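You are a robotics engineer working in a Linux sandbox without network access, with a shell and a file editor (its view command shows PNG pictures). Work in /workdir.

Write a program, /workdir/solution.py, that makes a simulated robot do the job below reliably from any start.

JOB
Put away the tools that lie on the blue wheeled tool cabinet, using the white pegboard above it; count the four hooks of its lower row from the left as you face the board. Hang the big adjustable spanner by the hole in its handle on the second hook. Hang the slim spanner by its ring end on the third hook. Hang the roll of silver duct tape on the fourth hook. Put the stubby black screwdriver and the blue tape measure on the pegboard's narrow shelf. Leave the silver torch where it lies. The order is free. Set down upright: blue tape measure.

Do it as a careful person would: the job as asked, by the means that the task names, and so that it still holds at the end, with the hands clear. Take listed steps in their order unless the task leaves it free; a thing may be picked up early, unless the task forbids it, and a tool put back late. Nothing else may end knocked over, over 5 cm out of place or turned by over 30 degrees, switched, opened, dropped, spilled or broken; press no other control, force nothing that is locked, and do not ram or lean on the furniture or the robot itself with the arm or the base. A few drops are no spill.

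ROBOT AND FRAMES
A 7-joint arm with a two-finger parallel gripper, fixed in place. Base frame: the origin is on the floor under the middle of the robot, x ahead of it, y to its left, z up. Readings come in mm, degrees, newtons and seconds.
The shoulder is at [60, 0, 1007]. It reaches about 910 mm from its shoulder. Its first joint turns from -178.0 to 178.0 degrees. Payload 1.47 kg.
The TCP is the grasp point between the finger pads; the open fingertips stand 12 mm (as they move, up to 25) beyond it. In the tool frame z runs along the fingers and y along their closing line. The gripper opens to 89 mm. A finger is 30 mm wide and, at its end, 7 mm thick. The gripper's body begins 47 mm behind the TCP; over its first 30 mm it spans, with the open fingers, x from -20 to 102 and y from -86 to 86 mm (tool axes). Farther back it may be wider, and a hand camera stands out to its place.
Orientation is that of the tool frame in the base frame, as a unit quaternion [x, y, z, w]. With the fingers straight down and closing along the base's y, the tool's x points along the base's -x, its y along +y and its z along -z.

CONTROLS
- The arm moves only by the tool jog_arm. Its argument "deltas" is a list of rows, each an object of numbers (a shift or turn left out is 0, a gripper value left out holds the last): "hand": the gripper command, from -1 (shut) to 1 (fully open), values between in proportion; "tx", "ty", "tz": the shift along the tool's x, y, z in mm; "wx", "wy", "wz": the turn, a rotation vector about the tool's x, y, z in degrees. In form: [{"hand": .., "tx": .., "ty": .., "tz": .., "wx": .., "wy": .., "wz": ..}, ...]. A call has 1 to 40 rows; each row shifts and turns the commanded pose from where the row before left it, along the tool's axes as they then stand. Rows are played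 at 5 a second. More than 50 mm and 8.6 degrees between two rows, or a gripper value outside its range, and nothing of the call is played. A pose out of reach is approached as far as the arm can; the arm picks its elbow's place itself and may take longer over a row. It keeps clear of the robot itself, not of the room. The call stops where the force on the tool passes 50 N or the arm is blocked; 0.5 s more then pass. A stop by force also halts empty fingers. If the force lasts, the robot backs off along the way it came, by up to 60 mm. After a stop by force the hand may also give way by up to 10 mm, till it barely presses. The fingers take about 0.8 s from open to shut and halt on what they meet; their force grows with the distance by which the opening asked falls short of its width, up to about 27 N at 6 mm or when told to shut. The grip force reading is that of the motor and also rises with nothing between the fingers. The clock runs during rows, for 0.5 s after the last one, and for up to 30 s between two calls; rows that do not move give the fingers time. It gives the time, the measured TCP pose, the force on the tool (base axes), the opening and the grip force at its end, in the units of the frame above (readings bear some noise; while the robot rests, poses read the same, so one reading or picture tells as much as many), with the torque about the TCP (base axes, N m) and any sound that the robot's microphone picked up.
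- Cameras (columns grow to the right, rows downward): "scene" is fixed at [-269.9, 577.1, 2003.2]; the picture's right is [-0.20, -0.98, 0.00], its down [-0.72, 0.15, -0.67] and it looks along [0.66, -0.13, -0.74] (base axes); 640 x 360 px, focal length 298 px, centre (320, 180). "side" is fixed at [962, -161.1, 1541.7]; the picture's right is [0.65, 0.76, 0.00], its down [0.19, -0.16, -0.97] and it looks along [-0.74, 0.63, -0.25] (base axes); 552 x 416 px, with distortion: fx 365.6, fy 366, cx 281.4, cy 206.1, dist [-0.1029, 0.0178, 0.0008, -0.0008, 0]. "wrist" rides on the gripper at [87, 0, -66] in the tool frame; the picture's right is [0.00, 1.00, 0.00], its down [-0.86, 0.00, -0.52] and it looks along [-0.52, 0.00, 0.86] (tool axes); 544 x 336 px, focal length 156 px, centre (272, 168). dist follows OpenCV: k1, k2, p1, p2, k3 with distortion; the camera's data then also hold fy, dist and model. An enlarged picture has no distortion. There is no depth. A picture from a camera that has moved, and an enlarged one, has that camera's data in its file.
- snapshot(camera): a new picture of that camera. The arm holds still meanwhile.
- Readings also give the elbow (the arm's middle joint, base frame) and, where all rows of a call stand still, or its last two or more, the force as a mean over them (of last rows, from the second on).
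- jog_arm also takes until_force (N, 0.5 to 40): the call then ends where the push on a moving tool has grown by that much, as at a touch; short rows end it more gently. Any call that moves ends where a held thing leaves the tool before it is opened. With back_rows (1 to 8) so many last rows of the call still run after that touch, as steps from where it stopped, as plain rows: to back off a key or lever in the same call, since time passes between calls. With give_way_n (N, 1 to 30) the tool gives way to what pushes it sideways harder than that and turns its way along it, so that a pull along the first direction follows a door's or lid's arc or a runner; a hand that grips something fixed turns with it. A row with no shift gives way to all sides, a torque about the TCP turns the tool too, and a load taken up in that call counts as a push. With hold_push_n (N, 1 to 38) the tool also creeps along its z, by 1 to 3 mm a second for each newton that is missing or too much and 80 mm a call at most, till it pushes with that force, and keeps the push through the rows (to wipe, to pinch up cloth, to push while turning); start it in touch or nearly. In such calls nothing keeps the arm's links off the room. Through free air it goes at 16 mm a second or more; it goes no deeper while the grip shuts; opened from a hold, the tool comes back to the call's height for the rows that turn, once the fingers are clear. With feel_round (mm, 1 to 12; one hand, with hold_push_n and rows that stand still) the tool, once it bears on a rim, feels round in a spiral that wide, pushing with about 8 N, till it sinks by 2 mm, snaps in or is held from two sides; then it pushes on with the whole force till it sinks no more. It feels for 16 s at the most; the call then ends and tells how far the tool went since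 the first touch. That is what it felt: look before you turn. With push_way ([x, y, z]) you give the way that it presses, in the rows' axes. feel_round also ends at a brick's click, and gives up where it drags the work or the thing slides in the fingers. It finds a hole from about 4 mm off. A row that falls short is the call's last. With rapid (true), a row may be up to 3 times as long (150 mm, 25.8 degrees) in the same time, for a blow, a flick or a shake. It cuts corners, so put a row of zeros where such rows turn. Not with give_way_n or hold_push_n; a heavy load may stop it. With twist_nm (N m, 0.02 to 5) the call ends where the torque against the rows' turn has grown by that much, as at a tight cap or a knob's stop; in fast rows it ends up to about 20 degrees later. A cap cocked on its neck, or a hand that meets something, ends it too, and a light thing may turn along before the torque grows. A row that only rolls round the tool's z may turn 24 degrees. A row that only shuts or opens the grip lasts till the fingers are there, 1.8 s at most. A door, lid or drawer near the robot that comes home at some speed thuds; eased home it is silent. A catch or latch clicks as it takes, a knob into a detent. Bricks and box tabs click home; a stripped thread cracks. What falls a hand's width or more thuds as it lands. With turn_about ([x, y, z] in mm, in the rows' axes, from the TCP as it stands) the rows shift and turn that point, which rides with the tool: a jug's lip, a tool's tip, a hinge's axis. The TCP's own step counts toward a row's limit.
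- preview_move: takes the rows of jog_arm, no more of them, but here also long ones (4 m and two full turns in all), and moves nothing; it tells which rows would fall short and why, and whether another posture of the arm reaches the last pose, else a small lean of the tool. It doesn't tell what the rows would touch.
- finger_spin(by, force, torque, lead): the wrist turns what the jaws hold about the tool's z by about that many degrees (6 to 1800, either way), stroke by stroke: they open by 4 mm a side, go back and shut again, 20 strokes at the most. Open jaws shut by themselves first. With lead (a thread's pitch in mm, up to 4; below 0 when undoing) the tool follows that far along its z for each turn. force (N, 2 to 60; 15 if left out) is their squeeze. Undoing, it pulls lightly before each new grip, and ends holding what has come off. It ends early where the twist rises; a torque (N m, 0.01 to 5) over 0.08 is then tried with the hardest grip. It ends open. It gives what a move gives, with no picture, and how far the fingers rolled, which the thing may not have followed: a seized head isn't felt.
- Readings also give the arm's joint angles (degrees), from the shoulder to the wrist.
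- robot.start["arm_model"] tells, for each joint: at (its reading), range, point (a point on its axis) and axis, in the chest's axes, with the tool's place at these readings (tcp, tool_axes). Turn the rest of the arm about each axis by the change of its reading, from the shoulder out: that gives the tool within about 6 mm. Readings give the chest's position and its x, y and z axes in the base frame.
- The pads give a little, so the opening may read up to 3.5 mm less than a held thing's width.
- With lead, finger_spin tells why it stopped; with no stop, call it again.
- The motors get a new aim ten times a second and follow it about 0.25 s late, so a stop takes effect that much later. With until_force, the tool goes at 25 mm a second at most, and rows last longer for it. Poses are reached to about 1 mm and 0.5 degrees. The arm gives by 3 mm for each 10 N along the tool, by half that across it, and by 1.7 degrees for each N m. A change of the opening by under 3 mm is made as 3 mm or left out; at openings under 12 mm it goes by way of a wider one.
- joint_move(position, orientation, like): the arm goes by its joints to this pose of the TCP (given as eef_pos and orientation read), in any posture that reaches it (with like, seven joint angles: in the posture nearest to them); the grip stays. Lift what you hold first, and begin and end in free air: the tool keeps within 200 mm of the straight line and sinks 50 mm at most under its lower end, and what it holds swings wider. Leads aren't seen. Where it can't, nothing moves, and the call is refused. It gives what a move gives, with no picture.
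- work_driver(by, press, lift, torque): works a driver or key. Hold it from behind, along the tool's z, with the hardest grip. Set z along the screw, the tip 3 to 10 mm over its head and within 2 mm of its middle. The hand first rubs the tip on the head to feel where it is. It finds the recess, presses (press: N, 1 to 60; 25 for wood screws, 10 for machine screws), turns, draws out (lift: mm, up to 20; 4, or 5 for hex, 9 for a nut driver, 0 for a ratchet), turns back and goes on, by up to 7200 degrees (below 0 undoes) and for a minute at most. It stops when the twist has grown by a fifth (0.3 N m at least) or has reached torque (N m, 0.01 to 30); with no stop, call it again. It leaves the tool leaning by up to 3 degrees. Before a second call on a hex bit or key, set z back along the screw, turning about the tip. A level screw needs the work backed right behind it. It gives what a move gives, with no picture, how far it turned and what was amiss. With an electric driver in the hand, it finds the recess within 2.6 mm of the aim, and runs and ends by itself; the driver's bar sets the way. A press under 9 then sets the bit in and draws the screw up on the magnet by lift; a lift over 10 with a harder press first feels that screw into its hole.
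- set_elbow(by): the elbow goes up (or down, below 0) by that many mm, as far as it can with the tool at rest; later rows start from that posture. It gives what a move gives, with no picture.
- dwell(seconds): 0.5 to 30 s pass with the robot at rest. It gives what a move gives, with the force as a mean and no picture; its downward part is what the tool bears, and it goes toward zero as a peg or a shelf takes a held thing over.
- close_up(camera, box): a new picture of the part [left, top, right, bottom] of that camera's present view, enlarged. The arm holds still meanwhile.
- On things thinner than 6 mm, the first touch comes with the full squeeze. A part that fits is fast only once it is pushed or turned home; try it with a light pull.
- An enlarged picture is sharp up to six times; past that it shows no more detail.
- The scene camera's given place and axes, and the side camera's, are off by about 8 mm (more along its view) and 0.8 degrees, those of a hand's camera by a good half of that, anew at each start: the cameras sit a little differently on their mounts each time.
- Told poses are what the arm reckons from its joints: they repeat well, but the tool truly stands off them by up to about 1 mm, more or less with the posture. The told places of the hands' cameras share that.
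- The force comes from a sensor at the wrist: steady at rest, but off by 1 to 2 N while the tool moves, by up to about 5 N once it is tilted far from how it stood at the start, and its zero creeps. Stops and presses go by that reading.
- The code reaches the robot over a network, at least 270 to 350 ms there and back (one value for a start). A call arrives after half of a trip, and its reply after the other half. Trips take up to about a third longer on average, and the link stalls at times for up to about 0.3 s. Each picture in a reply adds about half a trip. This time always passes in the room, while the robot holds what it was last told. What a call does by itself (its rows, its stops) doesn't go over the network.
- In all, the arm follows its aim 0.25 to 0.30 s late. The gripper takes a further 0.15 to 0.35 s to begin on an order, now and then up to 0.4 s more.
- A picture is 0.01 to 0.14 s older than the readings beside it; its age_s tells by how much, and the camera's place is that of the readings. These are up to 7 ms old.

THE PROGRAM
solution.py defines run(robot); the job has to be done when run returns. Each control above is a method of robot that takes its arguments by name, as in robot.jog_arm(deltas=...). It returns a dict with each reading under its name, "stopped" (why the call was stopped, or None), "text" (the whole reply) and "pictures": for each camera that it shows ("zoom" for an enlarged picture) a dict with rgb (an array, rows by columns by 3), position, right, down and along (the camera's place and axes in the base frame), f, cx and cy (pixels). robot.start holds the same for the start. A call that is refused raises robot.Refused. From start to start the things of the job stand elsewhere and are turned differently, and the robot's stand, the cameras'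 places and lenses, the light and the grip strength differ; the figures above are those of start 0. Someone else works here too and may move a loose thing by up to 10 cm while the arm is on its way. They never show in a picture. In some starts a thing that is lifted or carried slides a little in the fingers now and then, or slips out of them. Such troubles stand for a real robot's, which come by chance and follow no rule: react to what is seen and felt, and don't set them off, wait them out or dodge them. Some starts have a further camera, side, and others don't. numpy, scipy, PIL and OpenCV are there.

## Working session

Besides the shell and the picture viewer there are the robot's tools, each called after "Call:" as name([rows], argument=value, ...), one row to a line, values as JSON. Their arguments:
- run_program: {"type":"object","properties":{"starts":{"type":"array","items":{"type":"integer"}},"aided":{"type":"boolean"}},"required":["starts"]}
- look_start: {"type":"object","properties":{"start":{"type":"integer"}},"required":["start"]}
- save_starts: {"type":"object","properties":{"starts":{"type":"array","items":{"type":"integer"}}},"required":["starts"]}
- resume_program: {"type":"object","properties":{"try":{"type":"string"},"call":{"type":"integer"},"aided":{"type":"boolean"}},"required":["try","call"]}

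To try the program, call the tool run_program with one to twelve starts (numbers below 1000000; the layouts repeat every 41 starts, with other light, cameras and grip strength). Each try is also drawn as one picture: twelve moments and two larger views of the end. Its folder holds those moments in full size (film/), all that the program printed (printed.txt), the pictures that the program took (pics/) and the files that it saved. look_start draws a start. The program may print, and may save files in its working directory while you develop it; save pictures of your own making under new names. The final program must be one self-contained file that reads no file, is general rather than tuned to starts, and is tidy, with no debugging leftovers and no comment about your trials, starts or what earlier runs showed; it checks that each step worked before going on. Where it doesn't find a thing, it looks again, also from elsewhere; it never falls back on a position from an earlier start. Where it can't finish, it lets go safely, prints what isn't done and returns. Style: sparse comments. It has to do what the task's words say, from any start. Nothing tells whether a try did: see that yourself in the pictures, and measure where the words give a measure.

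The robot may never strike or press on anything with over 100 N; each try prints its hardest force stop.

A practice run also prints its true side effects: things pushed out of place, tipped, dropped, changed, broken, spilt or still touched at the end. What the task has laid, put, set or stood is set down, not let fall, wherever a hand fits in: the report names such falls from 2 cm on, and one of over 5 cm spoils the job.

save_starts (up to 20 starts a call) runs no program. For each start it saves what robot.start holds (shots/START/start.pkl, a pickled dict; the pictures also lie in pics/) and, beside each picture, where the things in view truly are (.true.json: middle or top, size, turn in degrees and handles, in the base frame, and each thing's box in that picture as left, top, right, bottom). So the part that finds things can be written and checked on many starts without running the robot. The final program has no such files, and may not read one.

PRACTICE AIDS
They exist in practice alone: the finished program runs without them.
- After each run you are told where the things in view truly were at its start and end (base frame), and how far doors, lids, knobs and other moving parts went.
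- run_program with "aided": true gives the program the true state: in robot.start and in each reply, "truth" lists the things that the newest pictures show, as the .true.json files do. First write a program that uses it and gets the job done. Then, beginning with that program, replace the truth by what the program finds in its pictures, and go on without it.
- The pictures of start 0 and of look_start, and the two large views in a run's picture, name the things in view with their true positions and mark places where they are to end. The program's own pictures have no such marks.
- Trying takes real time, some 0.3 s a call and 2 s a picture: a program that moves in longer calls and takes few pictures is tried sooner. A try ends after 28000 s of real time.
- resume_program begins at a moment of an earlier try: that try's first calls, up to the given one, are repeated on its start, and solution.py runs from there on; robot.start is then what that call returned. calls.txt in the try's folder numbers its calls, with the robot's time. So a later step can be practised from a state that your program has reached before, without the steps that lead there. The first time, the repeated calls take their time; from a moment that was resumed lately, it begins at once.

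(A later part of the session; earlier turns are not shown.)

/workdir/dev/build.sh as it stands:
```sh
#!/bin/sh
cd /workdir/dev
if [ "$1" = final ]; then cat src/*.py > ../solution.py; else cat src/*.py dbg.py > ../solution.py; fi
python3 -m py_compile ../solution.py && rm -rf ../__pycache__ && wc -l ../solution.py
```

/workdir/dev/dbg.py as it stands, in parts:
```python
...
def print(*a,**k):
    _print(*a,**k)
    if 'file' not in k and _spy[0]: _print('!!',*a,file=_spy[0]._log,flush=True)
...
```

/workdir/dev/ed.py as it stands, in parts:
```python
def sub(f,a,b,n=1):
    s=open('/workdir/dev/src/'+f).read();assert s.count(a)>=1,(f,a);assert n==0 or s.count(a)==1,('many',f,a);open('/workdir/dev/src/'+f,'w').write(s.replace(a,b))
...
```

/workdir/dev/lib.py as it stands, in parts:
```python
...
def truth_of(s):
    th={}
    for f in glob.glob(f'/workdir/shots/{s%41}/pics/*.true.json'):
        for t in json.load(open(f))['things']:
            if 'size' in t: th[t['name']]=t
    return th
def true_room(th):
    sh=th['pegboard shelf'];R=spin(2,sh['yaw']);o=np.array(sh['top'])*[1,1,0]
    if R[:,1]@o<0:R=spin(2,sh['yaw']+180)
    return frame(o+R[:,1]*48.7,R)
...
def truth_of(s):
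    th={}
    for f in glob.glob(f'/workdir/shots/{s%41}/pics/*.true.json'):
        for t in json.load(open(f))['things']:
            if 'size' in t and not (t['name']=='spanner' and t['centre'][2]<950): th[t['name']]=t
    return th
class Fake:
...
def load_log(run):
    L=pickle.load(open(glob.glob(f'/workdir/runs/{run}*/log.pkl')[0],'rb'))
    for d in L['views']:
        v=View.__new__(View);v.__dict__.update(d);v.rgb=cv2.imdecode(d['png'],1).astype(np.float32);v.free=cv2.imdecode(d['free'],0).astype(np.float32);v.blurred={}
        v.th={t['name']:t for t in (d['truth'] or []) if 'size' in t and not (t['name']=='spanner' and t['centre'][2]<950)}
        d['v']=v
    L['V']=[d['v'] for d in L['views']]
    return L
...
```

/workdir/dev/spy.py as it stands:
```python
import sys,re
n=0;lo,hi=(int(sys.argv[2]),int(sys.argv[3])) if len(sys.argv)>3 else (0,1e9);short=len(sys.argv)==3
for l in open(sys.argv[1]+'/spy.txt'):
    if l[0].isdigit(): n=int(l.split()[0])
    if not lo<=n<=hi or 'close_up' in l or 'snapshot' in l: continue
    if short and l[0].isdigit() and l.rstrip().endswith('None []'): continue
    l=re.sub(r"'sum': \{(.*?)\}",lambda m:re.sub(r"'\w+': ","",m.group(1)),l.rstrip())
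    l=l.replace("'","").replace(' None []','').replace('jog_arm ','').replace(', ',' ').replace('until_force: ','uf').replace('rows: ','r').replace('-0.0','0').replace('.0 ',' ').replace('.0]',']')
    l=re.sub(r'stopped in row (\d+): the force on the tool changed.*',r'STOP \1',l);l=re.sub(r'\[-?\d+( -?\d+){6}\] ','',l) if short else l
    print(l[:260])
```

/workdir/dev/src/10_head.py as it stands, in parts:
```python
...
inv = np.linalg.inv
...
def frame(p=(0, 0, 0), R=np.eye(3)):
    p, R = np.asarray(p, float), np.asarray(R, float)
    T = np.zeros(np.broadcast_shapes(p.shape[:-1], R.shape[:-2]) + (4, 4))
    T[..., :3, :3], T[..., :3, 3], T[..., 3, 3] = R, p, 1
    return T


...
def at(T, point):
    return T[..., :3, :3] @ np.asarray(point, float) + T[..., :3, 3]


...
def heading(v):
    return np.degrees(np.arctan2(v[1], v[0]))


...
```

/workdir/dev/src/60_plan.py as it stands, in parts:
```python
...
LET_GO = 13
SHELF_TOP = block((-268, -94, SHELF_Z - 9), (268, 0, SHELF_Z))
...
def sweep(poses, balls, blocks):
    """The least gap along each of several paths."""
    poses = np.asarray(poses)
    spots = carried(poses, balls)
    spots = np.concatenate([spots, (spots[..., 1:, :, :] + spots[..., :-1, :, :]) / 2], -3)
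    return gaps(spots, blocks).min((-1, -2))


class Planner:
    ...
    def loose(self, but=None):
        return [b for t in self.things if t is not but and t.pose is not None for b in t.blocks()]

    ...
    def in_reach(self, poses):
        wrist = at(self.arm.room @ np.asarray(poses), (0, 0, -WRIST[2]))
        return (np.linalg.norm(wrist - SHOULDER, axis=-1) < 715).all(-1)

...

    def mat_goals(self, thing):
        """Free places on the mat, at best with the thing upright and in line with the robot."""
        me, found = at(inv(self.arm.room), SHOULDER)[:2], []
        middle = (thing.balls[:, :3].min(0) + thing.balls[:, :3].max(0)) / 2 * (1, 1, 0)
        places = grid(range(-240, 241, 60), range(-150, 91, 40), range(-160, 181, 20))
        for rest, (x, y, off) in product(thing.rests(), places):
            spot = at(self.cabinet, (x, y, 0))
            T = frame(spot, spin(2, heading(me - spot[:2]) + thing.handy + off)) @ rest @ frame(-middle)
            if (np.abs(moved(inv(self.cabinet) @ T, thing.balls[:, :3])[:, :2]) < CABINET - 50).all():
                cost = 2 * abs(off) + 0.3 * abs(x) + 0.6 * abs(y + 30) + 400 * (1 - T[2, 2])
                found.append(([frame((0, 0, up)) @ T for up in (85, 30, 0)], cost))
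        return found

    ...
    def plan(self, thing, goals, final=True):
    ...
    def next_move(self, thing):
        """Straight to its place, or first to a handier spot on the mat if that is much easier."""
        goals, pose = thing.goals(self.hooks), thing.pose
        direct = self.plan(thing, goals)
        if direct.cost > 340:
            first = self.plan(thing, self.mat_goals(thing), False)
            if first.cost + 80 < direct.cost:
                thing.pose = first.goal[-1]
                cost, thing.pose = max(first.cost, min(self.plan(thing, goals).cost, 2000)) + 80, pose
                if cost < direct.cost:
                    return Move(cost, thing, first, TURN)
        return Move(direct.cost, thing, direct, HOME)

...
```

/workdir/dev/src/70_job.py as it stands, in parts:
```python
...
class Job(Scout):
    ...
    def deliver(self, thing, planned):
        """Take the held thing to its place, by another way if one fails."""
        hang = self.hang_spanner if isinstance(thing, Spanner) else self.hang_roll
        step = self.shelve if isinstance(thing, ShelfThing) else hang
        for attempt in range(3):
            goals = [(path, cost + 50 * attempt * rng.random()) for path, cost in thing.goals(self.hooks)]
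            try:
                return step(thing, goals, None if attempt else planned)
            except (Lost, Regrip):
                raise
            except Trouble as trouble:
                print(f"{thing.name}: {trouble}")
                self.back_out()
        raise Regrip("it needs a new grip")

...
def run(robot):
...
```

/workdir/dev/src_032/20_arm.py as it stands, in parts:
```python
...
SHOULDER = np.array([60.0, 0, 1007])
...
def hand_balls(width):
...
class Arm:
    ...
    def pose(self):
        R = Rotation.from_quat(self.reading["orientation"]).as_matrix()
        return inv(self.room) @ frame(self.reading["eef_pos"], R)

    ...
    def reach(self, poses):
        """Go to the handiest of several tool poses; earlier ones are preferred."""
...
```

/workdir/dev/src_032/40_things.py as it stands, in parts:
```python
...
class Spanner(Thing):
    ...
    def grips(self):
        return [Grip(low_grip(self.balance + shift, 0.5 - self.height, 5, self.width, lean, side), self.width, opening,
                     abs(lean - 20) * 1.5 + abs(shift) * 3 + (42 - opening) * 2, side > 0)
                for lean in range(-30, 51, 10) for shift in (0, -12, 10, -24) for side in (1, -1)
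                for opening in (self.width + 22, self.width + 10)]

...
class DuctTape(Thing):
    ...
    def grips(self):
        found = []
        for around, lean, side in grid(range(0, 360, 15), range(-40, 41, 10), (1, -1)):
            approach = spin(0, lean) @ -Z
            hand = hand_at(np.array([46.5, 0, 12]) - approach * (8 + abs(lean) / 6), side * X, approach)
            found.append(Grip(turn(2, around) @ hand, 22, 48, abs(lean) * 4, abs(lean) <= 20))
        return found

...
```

```bash
cd /workdir/dev; cp final_032.py ../solution.py; grep -E "^# search|^!!|^# move" ../runs/037_start71/spy.txt | sed -e 's/grip z.*goal//' | cut -c1-130 | tail -n +6; echo; grep -nE "^# search|^!!|^# move" ../runs/037_start50/spy.txt | grep duct | head -12 | cut -c1-200
```

```text
# search screwdriver  0.68 sight 0.99 [167.6, -393.2, 976.5] 44 [0.0, 0.0, 1.0]
# move screwdriver 450 home  [12.0, -65.0, 1244.0] 10s
!! screwdriver: INJECTED drop on slim spanner
# search screwdriver  0.65 sight 0.71 [-77.3, -234.0, 976.5] -163 [0.0, 0.0, 1.0]
# search screwdriver on top 0.70 sight 0.99 [-77.3, -234.0, 976.5] -163 [0.0, 0.0, 1.0]
# move tape measure 156 home  [35.0, -47.0, 1262.0] 3s
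!! tape measure: INJECTED drop on slim spanner
# search slim spanner  0.51 sight 0.61 [-85.2, -219.3, 964.0] -91 [0.0, 0.0, 1.0]
# search tape measure  0.46 sight 0.73 [-116.9, -311.9, 993.5] -26 [0.0, 0.0, 1.0]
# search tape measure on top 0.62 sight 0.98 [-113.3, -311.0, 999.5] -21 [0.1, 0.1, 1.0]
# search screwdriver on top 0.72 sight 0.99 [-79.8, -234.0, 976.5] -162 [0.0, 0.0, 1.0]
# move tape measure 185 home  [35.0, -47.0, 1262.0] 14s
# move duct tape 113 home  [368.0, -56.0, 1388.0] 23s
!! duct tape: INJECTED drop on adjustable spanner
# search duct tape  0.51 sight 0.99 [64.1, -311.1, 984.0] -23 [0.0, 0.0, 1.0]
# search adjustable spanner  0.69 sight 0.63 [24.7, -400.2, 964.5] 85 [0.0, 0.0, 1.0]
# search slim spanner  0.69 sight 0.60 [-85.5, -219.3, 964.0] -91 [0.0, 0.0, 1.0]
# search duct tape on top 0.73 sight 0.99 [60.5, -310.1, 994.0] -24 [-0.2, 0.0, 1.0]
# search screwdriver on top 0.72 sight 0.99 [-78.2, -233.5, 976.5] -161 [0.0, 0.0, 1.0]
# move duct tape 115 home  [368.0, -56.0, 1388.0] 19s
# move adjustable spanner 211 home  [-114.0, -65.0, 1421.0] 3s
# move slim spanner 296 turn  [-6.0, -165.0, 964.0] 13s
# move slim spanner 172 home  [114.0, -54.0, 1421.0] 10s
# move screwdriver 630 slide  [42.0, -233.0, 976.0] 5s
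!! screwdriver: it is not where it was seen
# search screwdriver  0.64 sight 0.99 [-124.6, -245.8, 976.5] -165 [0.0, 0.0, 1.0]
# move screwdriver 568 slide  [-5.0, -246.0, 976.0] 4s
# move screwdriver 627 slide  [9.0, -246.0, 976.0] 5s
# move screwdriver 2080 turn  [1.0, -270.0, 976.0] 4s
# move screwdriver 2080 turn  [1.0, -270.0, 976.0] 3s
# move screwdriver 2080 turn  [1.0, -270.0, 976.0] 3s
# move screwdriver 2080 turn  [1.0, -270.0, 976.0] 3s
# move screwdriver 2080 turn  [1.0, -270.0, 976.0] 2s
# move screwdriver 2080 turn  [1.0, -270.0, 976.0] 3s
# move screwdriver 2080 turn  [1.0, -270.0, 976.0] 2s
# move screwdriver 2080 turn  [1.0, -270.0, 976.0] 3s
# move screwdriver 2080 turn  [1.0, -270.0, 976.0] 3s
# move screwdriver 2080 turn  [1.0, -270.0, 976.0] 3s
# move screwdriver 2080 turn  [1.0, -270.0, 976.0] 3s
# move screwdriver 2080 turn  [1.0, -270.0, 976.0] 3s
# move screwdriver 2080 turn  [1.0, -270.0, 976.0] 3s
# move screwdriver 2080 turn  [1.0, -270.0, 976.0] 3s
# move screwdriver 2080 turn  [1.0, -270.0, 976.0] 3s
# move screwdriver 2080 turn  [1.0, -270.0, 976.0] 3s
!! Not done: screwdriver

25:# search duct tape  0.76 sight 0.89 [-267.5, -109.2, 984.0] -129 [0.0, 0.0, 1.0]
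211:# move duct tape 224 home grip z [-0.33, 0.09, -0.94] w 22 48 goal [368.0, -56.0, 1390.0] 3s
226:!! duct tape: it slipped out of the fingers
241:# search duct tape  0.82 sight 0.99 [-191.6, -136.5, 984.0] 111 [0.0, 0.0, 1.0]
242:# move duct tape 171 home grip z [0.12, -0.12, -0.98] w 22 48 goal [368.0, -56.0, 1390.0] 11s
256:!! duct tape: it slipped out of the fingers
271:# search duct tape  0.02 sight 0.72 [-183.9, -392.9, 984.0] -86 [0.0, 0.0, 1.0]
272:# search duct tape on top 0.09 sight 0.81 [78.1, -358.0, 984.0] -38 [0.0, 0.0, 1.0]
285:# search duct tape  0.04 sight 0.58 [-66.5, -384.1, 984.0] 85 [0.0, 0.0, 1.0]
286:# search duct tape on top 0.08 sight 0.92 [-3.9, -335.7, 984.0] -126 [0.0, 0.0, 1.0]
401:# search duct tape  0.02 sight 0.42 [285.0, -392.4, 984.0] 32 [0.0, 0.0, 1.0]
414:# search duct tape  0.03 sight 0.75 [-64.3, -386.4, 984.0] -120 [0.0, 0.0, 1.0]
```

View /workdir/runs/037_start71/film.png

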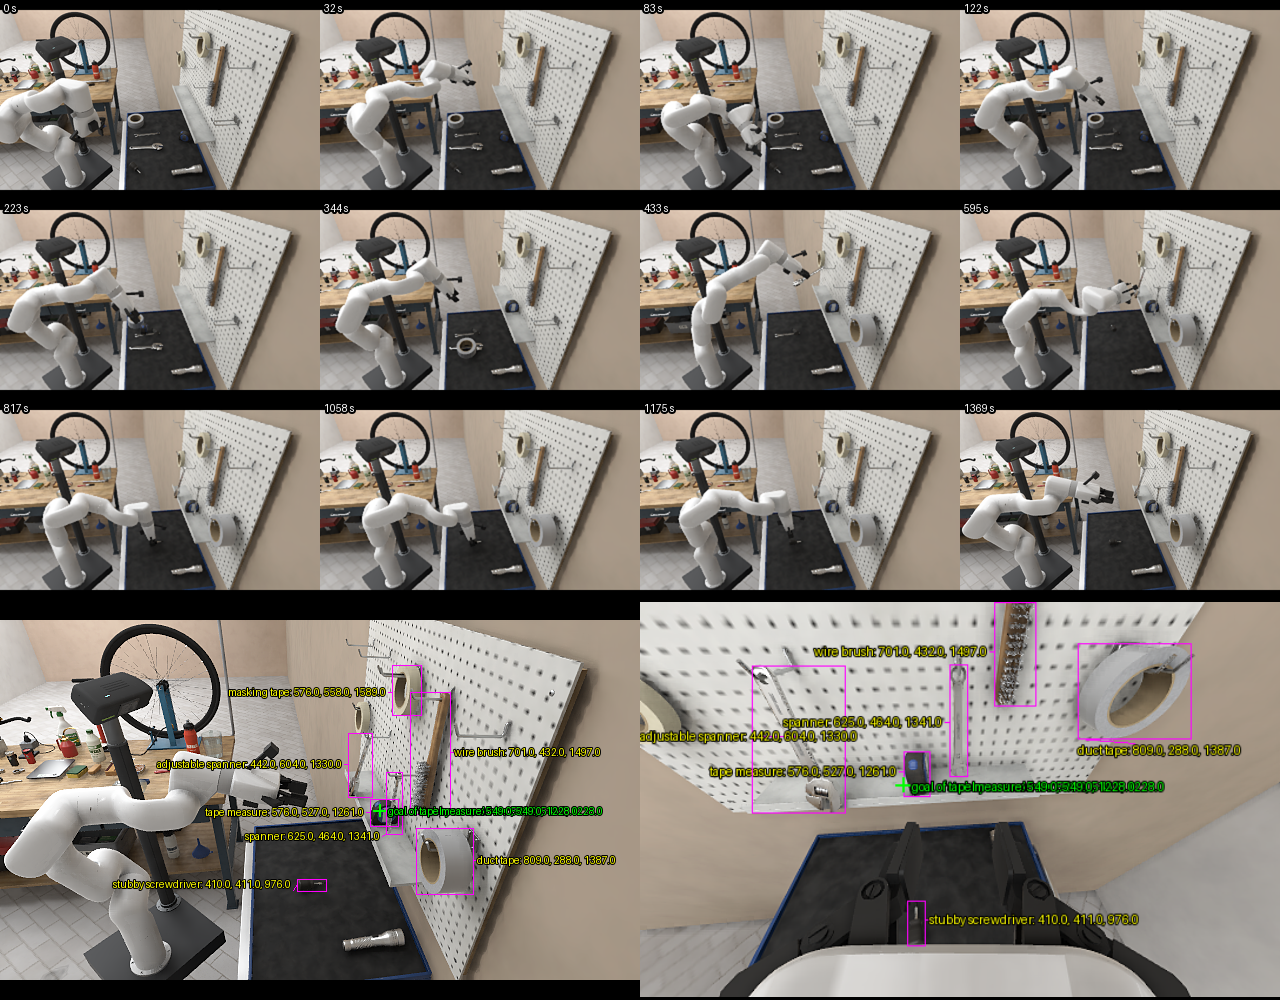

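```bash
cd /workdir/dev; cat > t_last.py <<'EOF'
exec(open('/workdir/dev/lib.py').read())
def state(run,vid=-1,call=None):
    L=load_log(run+'/../'+run);v=L['V'][vid]
    J=Job(Fake(int(run.split('start')[1])%41));J.arm.room,J.hooks,J.cabinet=v.room,v.hooks,v.cabinet
    for t in J.things: t.pose,t.placed=v.things[t.name]
    return J
if __name__=='__main__':
    J=state('037_start71');t=J.things[-1]
    print('me',at(inv(J.arm.room),SHOULDER),J.hooks)
    for o in J.things: print(o.name,o.placed,o.pose[:3,3].round(),[b.round().tolist() for b in o.blocks()] if o.placed else '')
    goals=t.goals(J.hooks);paths=np.array([p for p,_ in goals]);print(len(goals),np.unique(paths[:,-1,0,3].round(-1)))
    blocks=J.blocks(t)
    for grip in t.grips():
        if not grip.final or grip.opening<60: continue
        hands=paths@grip.pose;reach=J.in_reach(hands)
        leaving=hands[:,-1:]@frame(np.outer((0,-30,-60),Z))
        shut,opened=hand_balls(grip.width),hand_balls(grip.width+LET_GO)
        g1,g2,g3=sweep(hands,shut,blocks[1:]),sweep(leaving,opened,blocks[1:]),sweep(paths,t.balls,J.loose(t))-8
        ok=(g1>1.5)&(g2>1.5)&(g3>1.5)&(sweep(leaving,shut,[SHELF_TOP])>=0)
        print(grip.pose[:3,2].round(2),'reach',reach.sum(),'g1',(g1>1.5).sum(),'g2',(g2>1.5).sum(),'g3',(g3>1.5).sum(),'ok',ok.sum(),'ok&reach',(ok&reach).sum(),sorted({(int(round(p[-1,0,3],-1)),int(round(heading(p[-1,:,0])))) for p in paths[ok]})[:12])
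EOF
python3 t_last.py
```

```text
me [  39.52 -783.92 1007.  ] [[-368.3     0.   1421.53]
 [-114.3     0.   1421.53]
 [ 114.3     0.   1421.53]
 [ 368.3     0.   1421.53]]
duct tape True [ 369.  -51. 1387.] [[369.0, -51.0, 1387.0, 80.0, 27.0, 80.0, -1.0, 0.0]]
adjustable spanner True [-114.  -64. 1421.] [[-114.0, -78.0, 1361.0, 13.0, 21.0, 73.0, 1.0, 0.0], [-114.0, -104.0, 1264.0, 28.0, 15.0, 35.0, 1.0, 0.0]]
slim spanner True [ 114.  -51. 1416.] [[114.0, -54.0, 1351.0, 12.0, 8.0, 76.0, 4.0, 0.0], [114.0, -58.0, 1267.0, 15.0, 5.0, 16.0, 4.0, 0.0]]
torch False [ 235. -104.  982.] 
tape measure True [  36.  -37. 1259.] [[36.0, -37.0, 1259.0, 37.0, 17.0, 35.0, -91.0, 3.0]]
screwdriver False [   2. -272.  976.] 
1434 [-230. -220. -200. -190. -180.  -50.  -40.  -20.  -10.    0.   10.   20.   40.   50.  180.  190.  200.  220.  230.]
[ 0.94  0.   -0.34] reach 265 g1 1 g2 8 g3 813 ok 1 ok&reach 0 [(220, 127)]
[ 0.94  0.   -0.34] reach 265 g1 1 g2 1 g3 813 ok 1 ok&reach 0 [(220, 127)]
[ 0.87  0.   -0.5 ] reach 153 g1 0 g2 3 g3 813 ok 0 ok&reach 0 []
[ 0.87  0.   -0.5 ] reach 153 g1 0 g2 0 g3 813 ok 0 ok&reach 0 []
[ 0.77  0.   -0.64] reach 56 g1 0 g2 0 g3 813 ok 0 ok&reach 0 []
[ 0.77  0.   -0.64] reach 56 g1 0 g2 0 g3 813 ok 0 ok&reach 0 []
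[ 0.64  0.   -0.77] reach 9 g1 2 g2 0 g3 813 ok 0 ok&reach 0 []
[ 0.64  0.   -0.77] reach 9 g1 2 g2 0 g3 813 ok 0 ok&reach 0 []
[ 0.5   0.   -0.87] reach 0 g1 14 g2 0 g3 813 ok 0 ok&reach 0 []
[ 0.5   0.   -0.87] reach 0 g1 7 g2 0 g3 813 ok 0 ok&reach 0 []
[ 0.34  0.   -0.94] reach 0 g1 15 g2 0 g3 813 ok 0 ok&reach 0 []
[ 0.34  0.   -0.94] reach 0 g1 7 g2 0 g3 813 ok 0 ok&reach 0 []
[ 0.17  0.   -0.98] reach 0 g1 10 g2 0 g3 813 ok 0 ok&reach 0 []
[ 0.17  0.   -0.98] reach 0 g1 5 g2 0 g3 813 ok 0 ok&reach 0 []
[ 0.  0. -1.] reach 0 g1 6 g2 0 g3 813 ok 0 ok&reach 0 []
[ 0.  0. -1.] reach 0 g1 5 g2 0 g3 813 ok 0 ok&reach 0 []
[-0.17  0.   -0.98] reach 0 g1 3 g2 0 g3 813 ok 0 ok&reach 0 []
[-0.17  0.   -0.98] reach 0 g1 10 g2 0 g3 813 ok 0 ok&reach 0 []
[-0.34  0.   -0.94] reach 0 g1 7 g2 3 g3 813 ok 2 ok&reach 0 [(-220, -48), (-220, -42)]
[-0.34  0.   -0.94] reach 0 g1 31 g2 9 g3 813 ok 8 ok&reach 0 [(-220, -53), (-200, -90), (-190, -148), (-190, -138), (-190, -132), (-190, -127), (-50, -32)]
[-0.5   0.   -0.87] reach 0 g1 13 g2 5 g3 813 ok 5 ok&reach 0 [(-220, -42), (-190, -148), (-190, -138), (-190, -132), (-190, -127)]
[-0.5   0.   -0.87] reach 0 g1 36 g2 17 g3 813 ok 13 ok&reach 0 [(-200, -110), (-200, -90), (-190, -148), (-190, -138), (-190, -132), (-190, -127), (-50, -42), (-50, -32)]
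[-0.64  0.   -0.77] reach 0 g1 14 g2 7 g3 813 ok 5 ok&reach 0 [(-200, -110), (-190, -138), (-190, -132), (-190, -127)]
[-0.64  0.   -0.77] reach 0 g1 25 g2 14 g3 813 ok 10 ok&reach 0 [(-200, -110), (-190, -148), (-190, -138), (-190, -132), (-190, -127), (-50, -42), (-50, -32)]
[-0.77  0.   -0.64] reach 35 g1 10 g2 4 g3 813 ok 2 ok&reach 0 [(-190, -138), (-190, -127)]
[-0.77  0.   -0.64] reach 35 g1 17 g2 7 g3 813 ok 4 ok&reach 1 [(-190, -138), (-190, -127), (-50, -32), (200, -90)]
[-0.87  0.   -0.5 ] reach 115 g1 8 g2 3 g3 813 ok 1 ok&reach 0 [(-200, -110)]
[-0.87  0.   -0.5 ] reach 115 g1 14 g2 6 g3 813 ok 3 ok&reach 2 [(-200, -110), (200, -90)]
[-0.94  0.   -0.34] reach 237 g1 4 g2 6 g3 813 ok 3 ok&reach 2 [(-200, -110), (200, -90)]
[-0.94  0.   -0.34] reach 237 g1 6 g2 8 g3 813 ok 4 ok&reach 3 [(-200, -110), (200, -90)]
```

```bash
cd /workdir/dev; python3 spy.py ../runs/037_start50 140 185 | grep -v "^# fit" | cut -c1-230 | sed -n 1,40p; sed -n '242,258p' ../runs/037_start50/spy.txt | cut -c1-60
```

```text
140 travel<present {r12 -23 -187.4 -21.9 17.2 3.5 58.1} -> 367.4 [-124.4 -180.6 1106.6] [20 21 17 71 -21 83 -106] F [-1.8 -0.2 -0.5] w 0 stopped in row 7: the held thing left the tool; the commanded pose is now the measured one [s
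!! duct tape: it slipped out of the fingers
141 set_width<recover {r1 0.1} -> 369.1 [-124.7 -180.6 1106.2] [20 21 17 71 -21 83 -106] F [-1.7 0 -0.1] w 48.2
142 travel<reach {r12 34 -56.6 -150 -13.1 0.4 86.5} -> 372.6 [-161.1 -304.5 1214.8] [30 -4 17 89 -24 79 -10] F [-1.3 0.3 -0.6] w 48.2
143 travel<reach {r9 -40.2 -12.8 -87.5 1 9.4 60.9} -> 375.4 [-152.7 -388.6 1266.1] [26 -22 22 100 -19 74 50] F [-0.7 0.5 -0.6] w 48.2
147 travel<reach {r7 17.3 248.3 35 -9.9 -4.7 -7.5} -> 379.5 [99.5 -356.7 1269.3] [24 -37 -2 111 -22 79 18] F [-1.5 0.3 -0.3] w 48.2
# search duct tape  0.82 sight 0.99 [-191.6 -136.5 984] 111 [0 0 1]
# move duct tape 171 home grip z [0.12 -0.12 -0.98] w 22 48 goal [368 -56 1390] 11s
151 set_width<approach {r1 0.1} -> 391.8 [99.1 -356.5 1269.5] [24 -36 -2 111 -22 79 18] F [-1.7 0.1 -0.3] w 48.2
152 travel<approach {r12 175.4 -50.8 100 9.6 -4.8 -93.1} -> 395.3 [-58.3 -226.1 1197.4] [36 2 -6 82 -16 82 -66] F [-1.6 0.2 -0.3] w 47.9
153 travel<approach {r8 76.8 77.1 119 6.6 9.2 -59.9} -> 397.8 [-154.2 -167.7 1081.5] [31 28 1 62 -9 84 -123] F [-1.5 0 0.7] w 48.2
155 feel<descend {uf6 r8 2.8 1.9 76.7 0 0 -0.2} -> 402.6 [-150.5 -157 1004.1] [32 28 -2 75 -8 72 -123] F [-1.4 -0.2 -0.1] w 48.2
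157 set_width<pick {r1 -1.0} -> 405 [-150.9 -156.9 1004.5] [32 28 -2 75 -8 72 -123] F [-1.5 0.2 0.6] w 22.3
158 pick<put_away {r8 -3.1 -0.1 -82.7 0 0 0} -> 407.5 [-156 -167.2 1085.5] [33 29 -1 60 -8 86 -124] F [-1.3 0.4 -2.8] w 22.3
159 travel<present {r12 15.8 66.1 -225.5 -44.1 -7.1 9.4} -> 412.5 [-168.5 -234.7 1299.7] [28 -7 2 92 15 50 -125] F [0.5 0.6 -2.6] w 22.3
160 travel<present {r12 -225.1 -13.3 -180.2 -25.6 -17.4 25.2} -> 414 [-115.3 -222.4 1331.7] [26 -12 -2 95 19 46 -127] F [0.1 0.9 -0.2] w 0 stopped in row 3: the held thing left the tool; the commanded pose is now the measured one 
!! duct tape: it slipped out of the fingers
161 set_width<recover {r1 0.1} -> 415.7 [-115.5 -222.3 1331.8] [26 -12 -2 95 19 46 -127] F [0.4 1 -0.3] w 47.5 None [heard: thud thud]
162 travel<reach {r12 -28.5 -103.9 -42.7 10.2 -9.3 90.4} -> 419.2 [-66.2 -328.4 1275.3] [10 -28 10 108 17 64 -34] F [0.2 0.3 -0.6] w 47.5
163 travel<reach {r2 -18.7 -6.4 -3 -0.6 -2.3 13.2} -> 420.5 [-57.7 -344.1 1266.7] [7 -31 12 110 18 66 -22] F [-0.2 0.4 -0.4] w 47.5
167 travel<reach {r6 -66.5 193.5 -41.5 -20.3 -7 32.5} -> 424.4 [153.1 -342.7 1269.6] [-10 -35 5 109 4 76 -4] F [-1.6 0.2 -0.9] w 47.5
# search duct tape  0.02 sight 0.72 [-183.9 -392.9 984] -86 [0 0 1]
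# search duct tape on top 0.09 sight 0.81 [78.1 -358 984] -38 [0 0 1]
171 travel<reach {r8 46.5 -249.1 33.6 11.4 -9.5 5.3} -> 437.8 [-98.2 -289.1 1279] [-3 -7 29 79 4 84 30] F [-0.4 0.3 0.2] w 47.5
175 travel<reach {r6 2.2 195 -5.4 -20.6 0 -8.1} -> 441.8 [98.4 -288.3 1279.5] [-9 -14 18 85 -9 90 6] F [-1.9 0.3 -0.2] w 47.5
# search duct tape  0.04 sight 0.58 [-66.5 -384.1 984] 85 [0 0 1]
# search duct tape on top 0.08 sight 0.92 [-3.9 -335.7 984] -126 [0 0 1]
179 travel<reach {r9 71.8 281.2 -116.8 5 54.6 4.7} -> 454.7 [367.8 -290.9 1417.8] [-3 -30 -23 106 31 38 -43] F [-2.2 0.9 -0.7] w 47.5
181 travel<reach {r1 0.2 14.5 0.3 3.3 -0.3 -0.9} -> 456.7 [381.8 -290.7 1418.8] [2 -28 -29 102 34 43 -49] F [-1.6 0.4 -0.8] w 47.5
183 travel<reach {r5 -62.1 -74.3 41.2 -22.9 16.9 0.8} -> 459.4 [300.8 -246.6 1343.4] [0 -28 -2 130 57 -22 -55] F [-3.8 -0.1 -0.9] w 47.5
# move adjustable spanner 141 home grip z [-0.34 0 -0.94] w 22 44 goal [-114 -65 1423] 3s
185 set_width<approach {r1 0} -> 464.1 [301 -246.3 1343] [0 -28 -2 130 57 -22 -56] F [-3.6 0.2 -1.1] w 43.6
# move duct tape 171 home grip z [0.12, -0.12, -0.98] w 22 4
151 set_width<approach jog_arm {'rows': 1, 'sum': {'hand': 0
152 travel<approach jog_arm {'rows': 12, 'sum': {'tx': 175.4
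153 travel<approach jog_arm {'rows': 8, 'sum': {'tx': 76.8, 
154 close_up {'camera': 'wrist', 'box': [198, 72, 441, 222]}
# fit 118 duct tape on_mat<sight<confirm view 60 score 0.73 
155 feel<descend jog_arm {'until_force': 6, 'rows': 8, 'sum'
156 close_up {'camera': 'wrist', 'box': [191, 74, 544, 292]}
# fit 119 duct tape refit<pick<put_away view 61 score 0.76 s
# fit 120 duct tape refit<pick<put_away view 61 score 0.76 s
157 set_width<pick jog_arm {'rows': 1, 'sum': {'hand': -1.0}
158 pick<put_away jog_arm {'rows': 8, 'sum': {'tx': -3.1, 't
159 travel<present jog_arm {'rows': 12, 'sum': {'tx': 15.8, 
160 travel<present jog_arm {'rows': 12, 'sum': {'tx': -225.1
!! duct tape: it slipped out of the fingers
161 set_width<recover jog_arm {'rows': 1, 'sum': {'hand': 0.
162 travel<reach jog_arm {'rows': 12, 'sum': {'tx': -28.5, '
```

```bash
cd /workdir/dev; cat > t_last2.py <<'EOF'
exec(open('/workdir/dev/t_last.py').read().split("if __name__")[0])
from multiprocessing import Pool
REF={t.name:t.pose for t in state('037_start71').things}
def stands():
    out={}
    for s in range(41):
        room=true_room(truth_of(s));me=at(inv(room),SHOULDER)
        out.setdefault((round(me[0],-1),round(me[1],-1),round(heading(room[:,0])/5)*5),s)
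    return out
def setup(s,hung=True):
    J=Job(Fake(s));J.arm.room=true_room(truth_of(s));J.hooks[:,2]=1421.5
    for t in J.things:
        if hung and t.name in('duct tape','adjustable spanner','slim spanner'): t.pose,t.placed=REF[t.name],True
    return J
def handy(J,t):
    t.pose=min(J.mat_goals(t),key=lambda g:g[1])[0][-1];p=J.plan(t,t.goals(J.hooks));return p
def one(item):
    key,s=item;t0=time.time();line=f'{s:2d} {key}'
    for first,last in ((4,5),(5,4)):
        for hung_before in (False,):
            J=setup(s,False);A,B=J.things[first],J.things[last]
            p=handy(J,A)
            if not p.goal: line+=f' | {A.name[:4]} inf';continue
            K=setup(s);K.things[first].pose,K.things[first].placed=p.goal[-1],True
            q=handy(K,K.things[last])
            line+=f" | {A.name[:4]} x{p.goal[-1][0,3]:.0f} y{heading(p.goal[-1][:,0]):.0f} c{p.cost:.0f} -> {B.name[:4]} "+(f"x{q.goal[-1][0,3]:.0f} y{heading(q.goal[-1][:,0]):.0f} c{q.cost:.0f}" if q.goal else 'INF')
    print(line,f'{time.time()-t0:.0f}s',flush=True)
if __name__=='__main__':
    S=stands();print(len(S))
    with Pool(2) as p: p.map(one,sorted(S.items()),1)
EOF
timeout 570 python3 t_last2.py | sed 's/np.float64//g'
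```

```text
20
16 ((-40.0), (-780.0), -135) | tape x-35 y-90 c242 -> scre INF | scre x-193 y127 c393 -> tape x0 y-90 c253 9s
 3 ((-90.0), (-730.0), -135) | tape x-35 y-90 c212 -> scre INF | scre x-14 y48 c348 -> tape x-205 y-100 c277 10s
22 ((-10.0), (-730.0), -45) | tape x35 y-80 c221 -> scre INF | scre x-21 y132 c360 -> tape x-205 y-100 c339 10s
11 ((10.0), (-730.0), -135) | tape x0 y-70 c218 -> scre INF | scre x-23 y127 c347 -> tape x-205 y-90 c432 10s
 6 ((50.0), (-820.0), -90) | tape x35 y-90 c261 -> scre INF | scre x12 y127 c383 -> tape x205 y-90 c364 7s
20 ((40.0), (-780.0), -45) | tape x35 y-90 c215 -> scre INF | scre x-23 y127 c371 -> tape x205 y-90 c378 7s
 2 ((90.0), (-730.0), -45) | tape x-35 y-100 c225 -> scre INF | scre x12 y127 c329 -> tape x205 y-90 c376 10s
10 ((50.0), (-720.0), -90) | tape x-35 y-110 c213 -> scre INF | scre x-23 y127 c341 -> tape x-205 y-110 c356 12s
19 ((110.0), (-780.0), -135) | tape x35 y-90 c206 -> scre INF | scre x12 y127 c391 -> tape x205 y-90 c359 8s
35 ((100.0), (-720.0), -90) | tape x35 y-110 c211 -> scre INF | scre x12 y127 c318 -> tape x205 y-90 c364 11s
 4 ((110.0), (-730.0), -135) | tape x0 y-90 c210 -> scre INF | scre x12 y127 c355 -> tape x205 y-90 c343 9s
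 8 ((140.0), (-780.0), -45) | tape x0 y-90 c227 -> scre INF | scre x12 y127 c326 -> tape x205 y-90 c350 7s
15 ((150.0), (-770.0), -90) | tape x35 y-80 c237 -> scre INF | scre x-23 y127 c322 -> tape x205 y-90 c347 7s
14 ((150.0), (-820.0), -90) | tape x0 y-90 c265 -> scre INF | scre x12 y127 c380 -> tape x205 y-90 c357 8s
 1 ((190.0), (-830.0), -45) | tape x35 y-80 c299 -> scre INF | scre x12 y127 c381 -> tape x205 y-90 c344 7s
 7 ((150.0), (-720.0), -90) | tape x35 y-100 c212 -> scre INF | scre x12 y127 c300 -> tape x205 y-90 c340 9s
 0 ((190.0), (-780.0), -45) | tape x35 y-90 c224 -> scre INF | scre x12 y127 c324 -> tape x205 y-90 c359 5s
28 ((240.0), (-780.0), -45) | tape x35 y-80 c225 -> scre INF | scre x14 y132 c319 -> tape x205 y-80 c368 6s
18 ((210.0), (-730.0), -135) | tape x35 y-60 c205 -> scre INF | scre x12 y127 c305 -> tape x205 y-90 c317 9s
13 ((290.0), (-730.0), -45) | tape x35 y-70 c202 -> scre INF | scre x-23 y127 c281 -> tape x205 y-90 c357 5s
```

```bash
cd /workdir/dev; python3 - <<'EOF'
from ed import *
sub('60_plan.py','''    def mat_goals(self, thing):''','''    def goals(self, thing):
        """Its places. The middle of the shelf is kept for the screwdriver, which needs the room."""
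        kept = isinstance(thing, TapeMeasure) and any(isinstance(t, Screwdriver) and not t.placed for t in self.things)
        return [(path, cost + 400 * (kept and abs(path[-1][0, 3]) < 100)) for path, cost in thing.goals(self.hooks)]

    def mat_goals(self, thing):''')
sub('60_plan.py','goals, pose = thing.goals(self.hooks), thing.pose','goals, pose = self.goals(thing), thing.pose')
sub('70_job.py','for path, cost in thing.goals(self.hooks)]','for path, cost in self.goals(thing)]')
s=open('t_last2.py').read().replace('t.goals(J.hooks)','J.goals(t)').replace('((4,5),(5,4))','((4,5),)');open('t_last2.py','w').write(s)
EOF
timeout 570 python3 t_last2.py | sed 's/np.float64//g'
```

```text
20
 3 ((-90.0), (-730.0), -135) | tape x-205 y-60 c215 -> scre x23 y53 c371 3s
16 ((-40.0), (-780.0), -135) | tape x-205 y-60 c254 -> scre x-23 y127 c412 4s
22 ((-10.0), (-730.0), -45) | tape x-205 y-70 c236 -> scre x-23 y127 c373 3s
11 ((10.0), (-730.0), -135) | tape x-205 y-70 c240 -> scre x-23 y127 c347 5s
20 ((40.0), (-780.0), -45) | tape x-205 y-70 c296 -> scre x-23 y127 c371 4s
 6 ((50.0), (-820.0), -90) | tape x-205 y-80 c332 -> scre x-23 y127 c385 4s
10 ((50.0), (-720.0), -90) | tape x-205 y-60 c239 -> scre x-23 y127 c341 5s
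 2 ((90.0), (-730.0), -45) | tape x-205 y-50 c297 -> scre x-23 y127 c340 4s
19 ((110.0), (-780.0), -135) | tape x-205 y-80 c326 -> scre x-23 y127 c391 4s
35 ((100.0), (-720.0), -90) | tape x-205 y-60 c276 -> scre x-23 y127 c322 5s
 8 ((140.0), (-780.0), -45) | tape x-205 y-60 c340 -> scre x-23 y127 c343 4s
 4 ((110.0), (-730.0), -135) | tape x-205 y-80 c295 -> scre x-23 y127 c362 5s
14 ((150.0), (-820.0), -90) | tape x205 y-90 c357 -> scre x-23 y127 c396 4s
15 ((150.0), (-770.0), -90) | tape x-205 y-60 c311 -> scre x-23 y127 c322 4s
 1 ((190.0), (-830.0), -45) | tape x205 y-90 c344 -> scre x-23 y127 c408 3s
 7 ((150.0), (-720.0), -90) | tape x-205 y-50 c297 -> scre x-23 y127 c318 5s
 0 ((190.0), (-780.0), -45) | tape x205 y-90 c359 -> scre x-23 y127 c333 3s
18 ((210.0), (-730.0), -135) | tape x205 y-90 c317 -> scre x-23 y127 c311 4s
28 ((240.0), (-780.0), -45) | tape x205 y-80 c368 -> scre x-23 y127 c344 3s
13 ((290.0), (-730.0), -45) | tape x205 y-90 c357 -> scre x-23 y127 c281 4s
```

```bash
cd /workdir/dev; n=$(grep -n "no room for the arm" ../runs/037_start77/spy.txt | head -1 | cut -d: -f1); sed -n "$((n-12)),$((n+22))p" ../runs/037_start77/spy.txt | grep -v "close_up\|snapshot" | sed -e "s/'sum': {[^}]*}//; s/'//g" | cut -c1-190
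cat > inject_order.py <<'EOF'

_init2=Job.__init__
def _i(self,robot):
    _init2(self,robot);k=int(robot.start['pictures']['wrist']['rgb'].astype(int).sum())%4
    s,t,d,a,b=self.tools
    self.tools=[[t,d,a,b,s],[t,d,a,b,s],[d,a,b,t,s],[d,a,b,s,t]][k];print('order',[x.name for x in self.tools])
Job.__init__=_i
EOF
./build.sh; cat inject_order.py >> ../solution.py; python3 -m py_compile ../solution.py; rm -rf ../__pycache__
```

```text
# fit 102 screwdriver is_in_place<put_away<clear_mat view 37 score 0.75 sight 0.99 [3.3, -2.1, -3.1, 0.2, 0.9, 3.7]
# move tape measure 255 home grip z [0.94, 0.0, -0.34] w 30 60 goal [35.0, -47.0, 1262.0] 3s
97 set_width<approach jog_arm {rows: 1, } -> 277.1 [27.0, -109.8, 1296.1] [28, 18, 22, 67, 39, 56, -41] F [-0.4, 0.4, 0.4] w 59.7 None []
98 travel<approach jog_arm {rows: 12, } -> 281.5 [-113.5, -157.7, 1198.6] [33, 8, 41, 97, 113, 3, -110] F [-0.4, 0.8, 0.4] w 59.7 None []
99 travel<approach jog_arm {rows: 12, } -> 285.9 [113.9, -159.4, 1068.1] [-14, 19, 74, 130, 33, -34, -42] F [-0.2, 0.6, -0.1] w 59.7 None []
# fit 103 tape measure on_mat<sight<confirm view 38 score 0.52 sight 0.99 [-0.2, -0.5, 0.0, 0.0, 0.0, 0.5]
# fit 104 duct tape on_mat<sight<confirm_neighbours view 39 score 0.77 sight 0.99 [-0.9, -0.6, 0.0, 0.0, 0.0, -14.9]
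# fit 105 torch on_mat<sight<confirm_neighbours view 39 score 0.74 sight 0.71 [-0.1, -0.2, 0.0, 0.0, 0.0, -2.3]
102 feel<descend jog_arm {until_force: 6, rows: 8, } -> 292.0 [111.0, -96.3, 1011.8] [5, 37, 58, 117, 29, -39, -50] F [-0.2, 0.1, -0.1] w 59.7 None []
!! tape measure: there is no room for the arm
103 back_out<recover jog_arm {until_force: 20, rows: 17, } -> 296.4 [114.6, -157.3, 1068.5] [-14, 20, 75, 130, 31, -33, -42] F [-0.5, -0.1, 0.0] w 59.7 None []
# move tape measure 355 home grip z [0.94, 0.0, -0.34] w 30 60 goal [35.0, -47.0, 1262.0] 32s
104 set_width<approach jog_arm {rows: 1, } -> 308.5 [114.6, -157.1, 1068.4] [-14, 20, 75, 130, 31, -33, -42] F [-0.5, 0.2, 0.0] w 59.7 None []
105 travel<approach jog_arm {rows: 1, } -> 310.2 [115.1, -157.3, 1068.2] [-15, 21, 75, 130, 30, -34, -42] F [-0.6, 0.3, 0.5] w 59.7 None []
# fit 106 tape measure on_mat<sight<confirm view 40 score 0.51 sight 0.99 [3.7, 0.2, 0.0, 0.0, 0.0, 0.6]
107 feel<descend jog_arm {until_force: 6, rows: 8, } -> 315.6 [110.8, -93.5, 1011.5] [6, 37, 58, 116, 28, -38, -50] F [-0.3, 0.4, 0.2] w 59.7 None []
!! tape measure: there is no room for the arm
108 back_out<recover jog_arm {until_force: 20, rows: 17, } -> 320.2 [116.3, -156.9, 1066.8] [-16, 21, 76, 130, 28, -33, -41] F [-0.2, 0.1, 0.0] w 59.7 None []
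# move tape measure 411 turn grip z [0.64, 0.0, -0.77] w 30 60 goal [-1.0, -237.0, 994.0] 54s
109 set_width<approach jog_arm {rows: 1, } -> 337.4 [116.2, -156.8, 1066.7] [-16, 21, 76, 130, 28, -33, -41] F [-0.5, 0.3, 0.1] w 59.7 None []
110 travel<approach jog_arm {rows: 12, } -> 341.9 [-1.1, -137.0, 1154.3] [-16, 18, 76, 117, -17, -9, -80] F [-0.4, 0.6, 0.3] w 59.7 None []
111 travel<approach jog_arm {rows: 12, } -> 345.3 [103.6, -129.5, 1077.9] [-20, 30, 79, 103, -49, 35, -149] F [-0.9, 0.8, 0.4] w 59.7 None []
112 travel<approach jog_arm {rows: 1, } -> 346.5 [114.7, -129.6, 1075.9] [-20, 30, 79, 103, -50, 36, -151] F [-0.4, 0.3, 0.1] w 59.7 None []
# fit 107 tape measure on_mat<sight<confirm view 41 score 0.56 sight 0.98 [0.7, -0.1, 0.0, 0.0, 0.0, -1.9]
# fit 108 duct tape on_mat<sight<confirm_neighbours view 42 score 0.39 sight 0.51 [-0.4, 0.0, 0.0, 0.0, 0.0, -0.6]
# fit 109 torch on_mat<sight<confirm_neighbours view 42 score 0.65 sight 0.81 [-7.1, 2.4, 0.0, 0.0, 0.0, -2.8]
115 feel<descend jog_arm {until_force: 6, rows: 9, } -> 353.2 [109.7, -72.5, 999.7] [-1, 40, 61, 94, -61, 33, -142] F [-0.5, 0.5, 0.0] w 59.7 None []
# fit 110 tape measure refit<pick<put_away view 43 score 0.46 sight 0.77 [-0.6, -0.2, 0.0, 0.0, 0.0, 0.2]
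1995 ../solution.py
```

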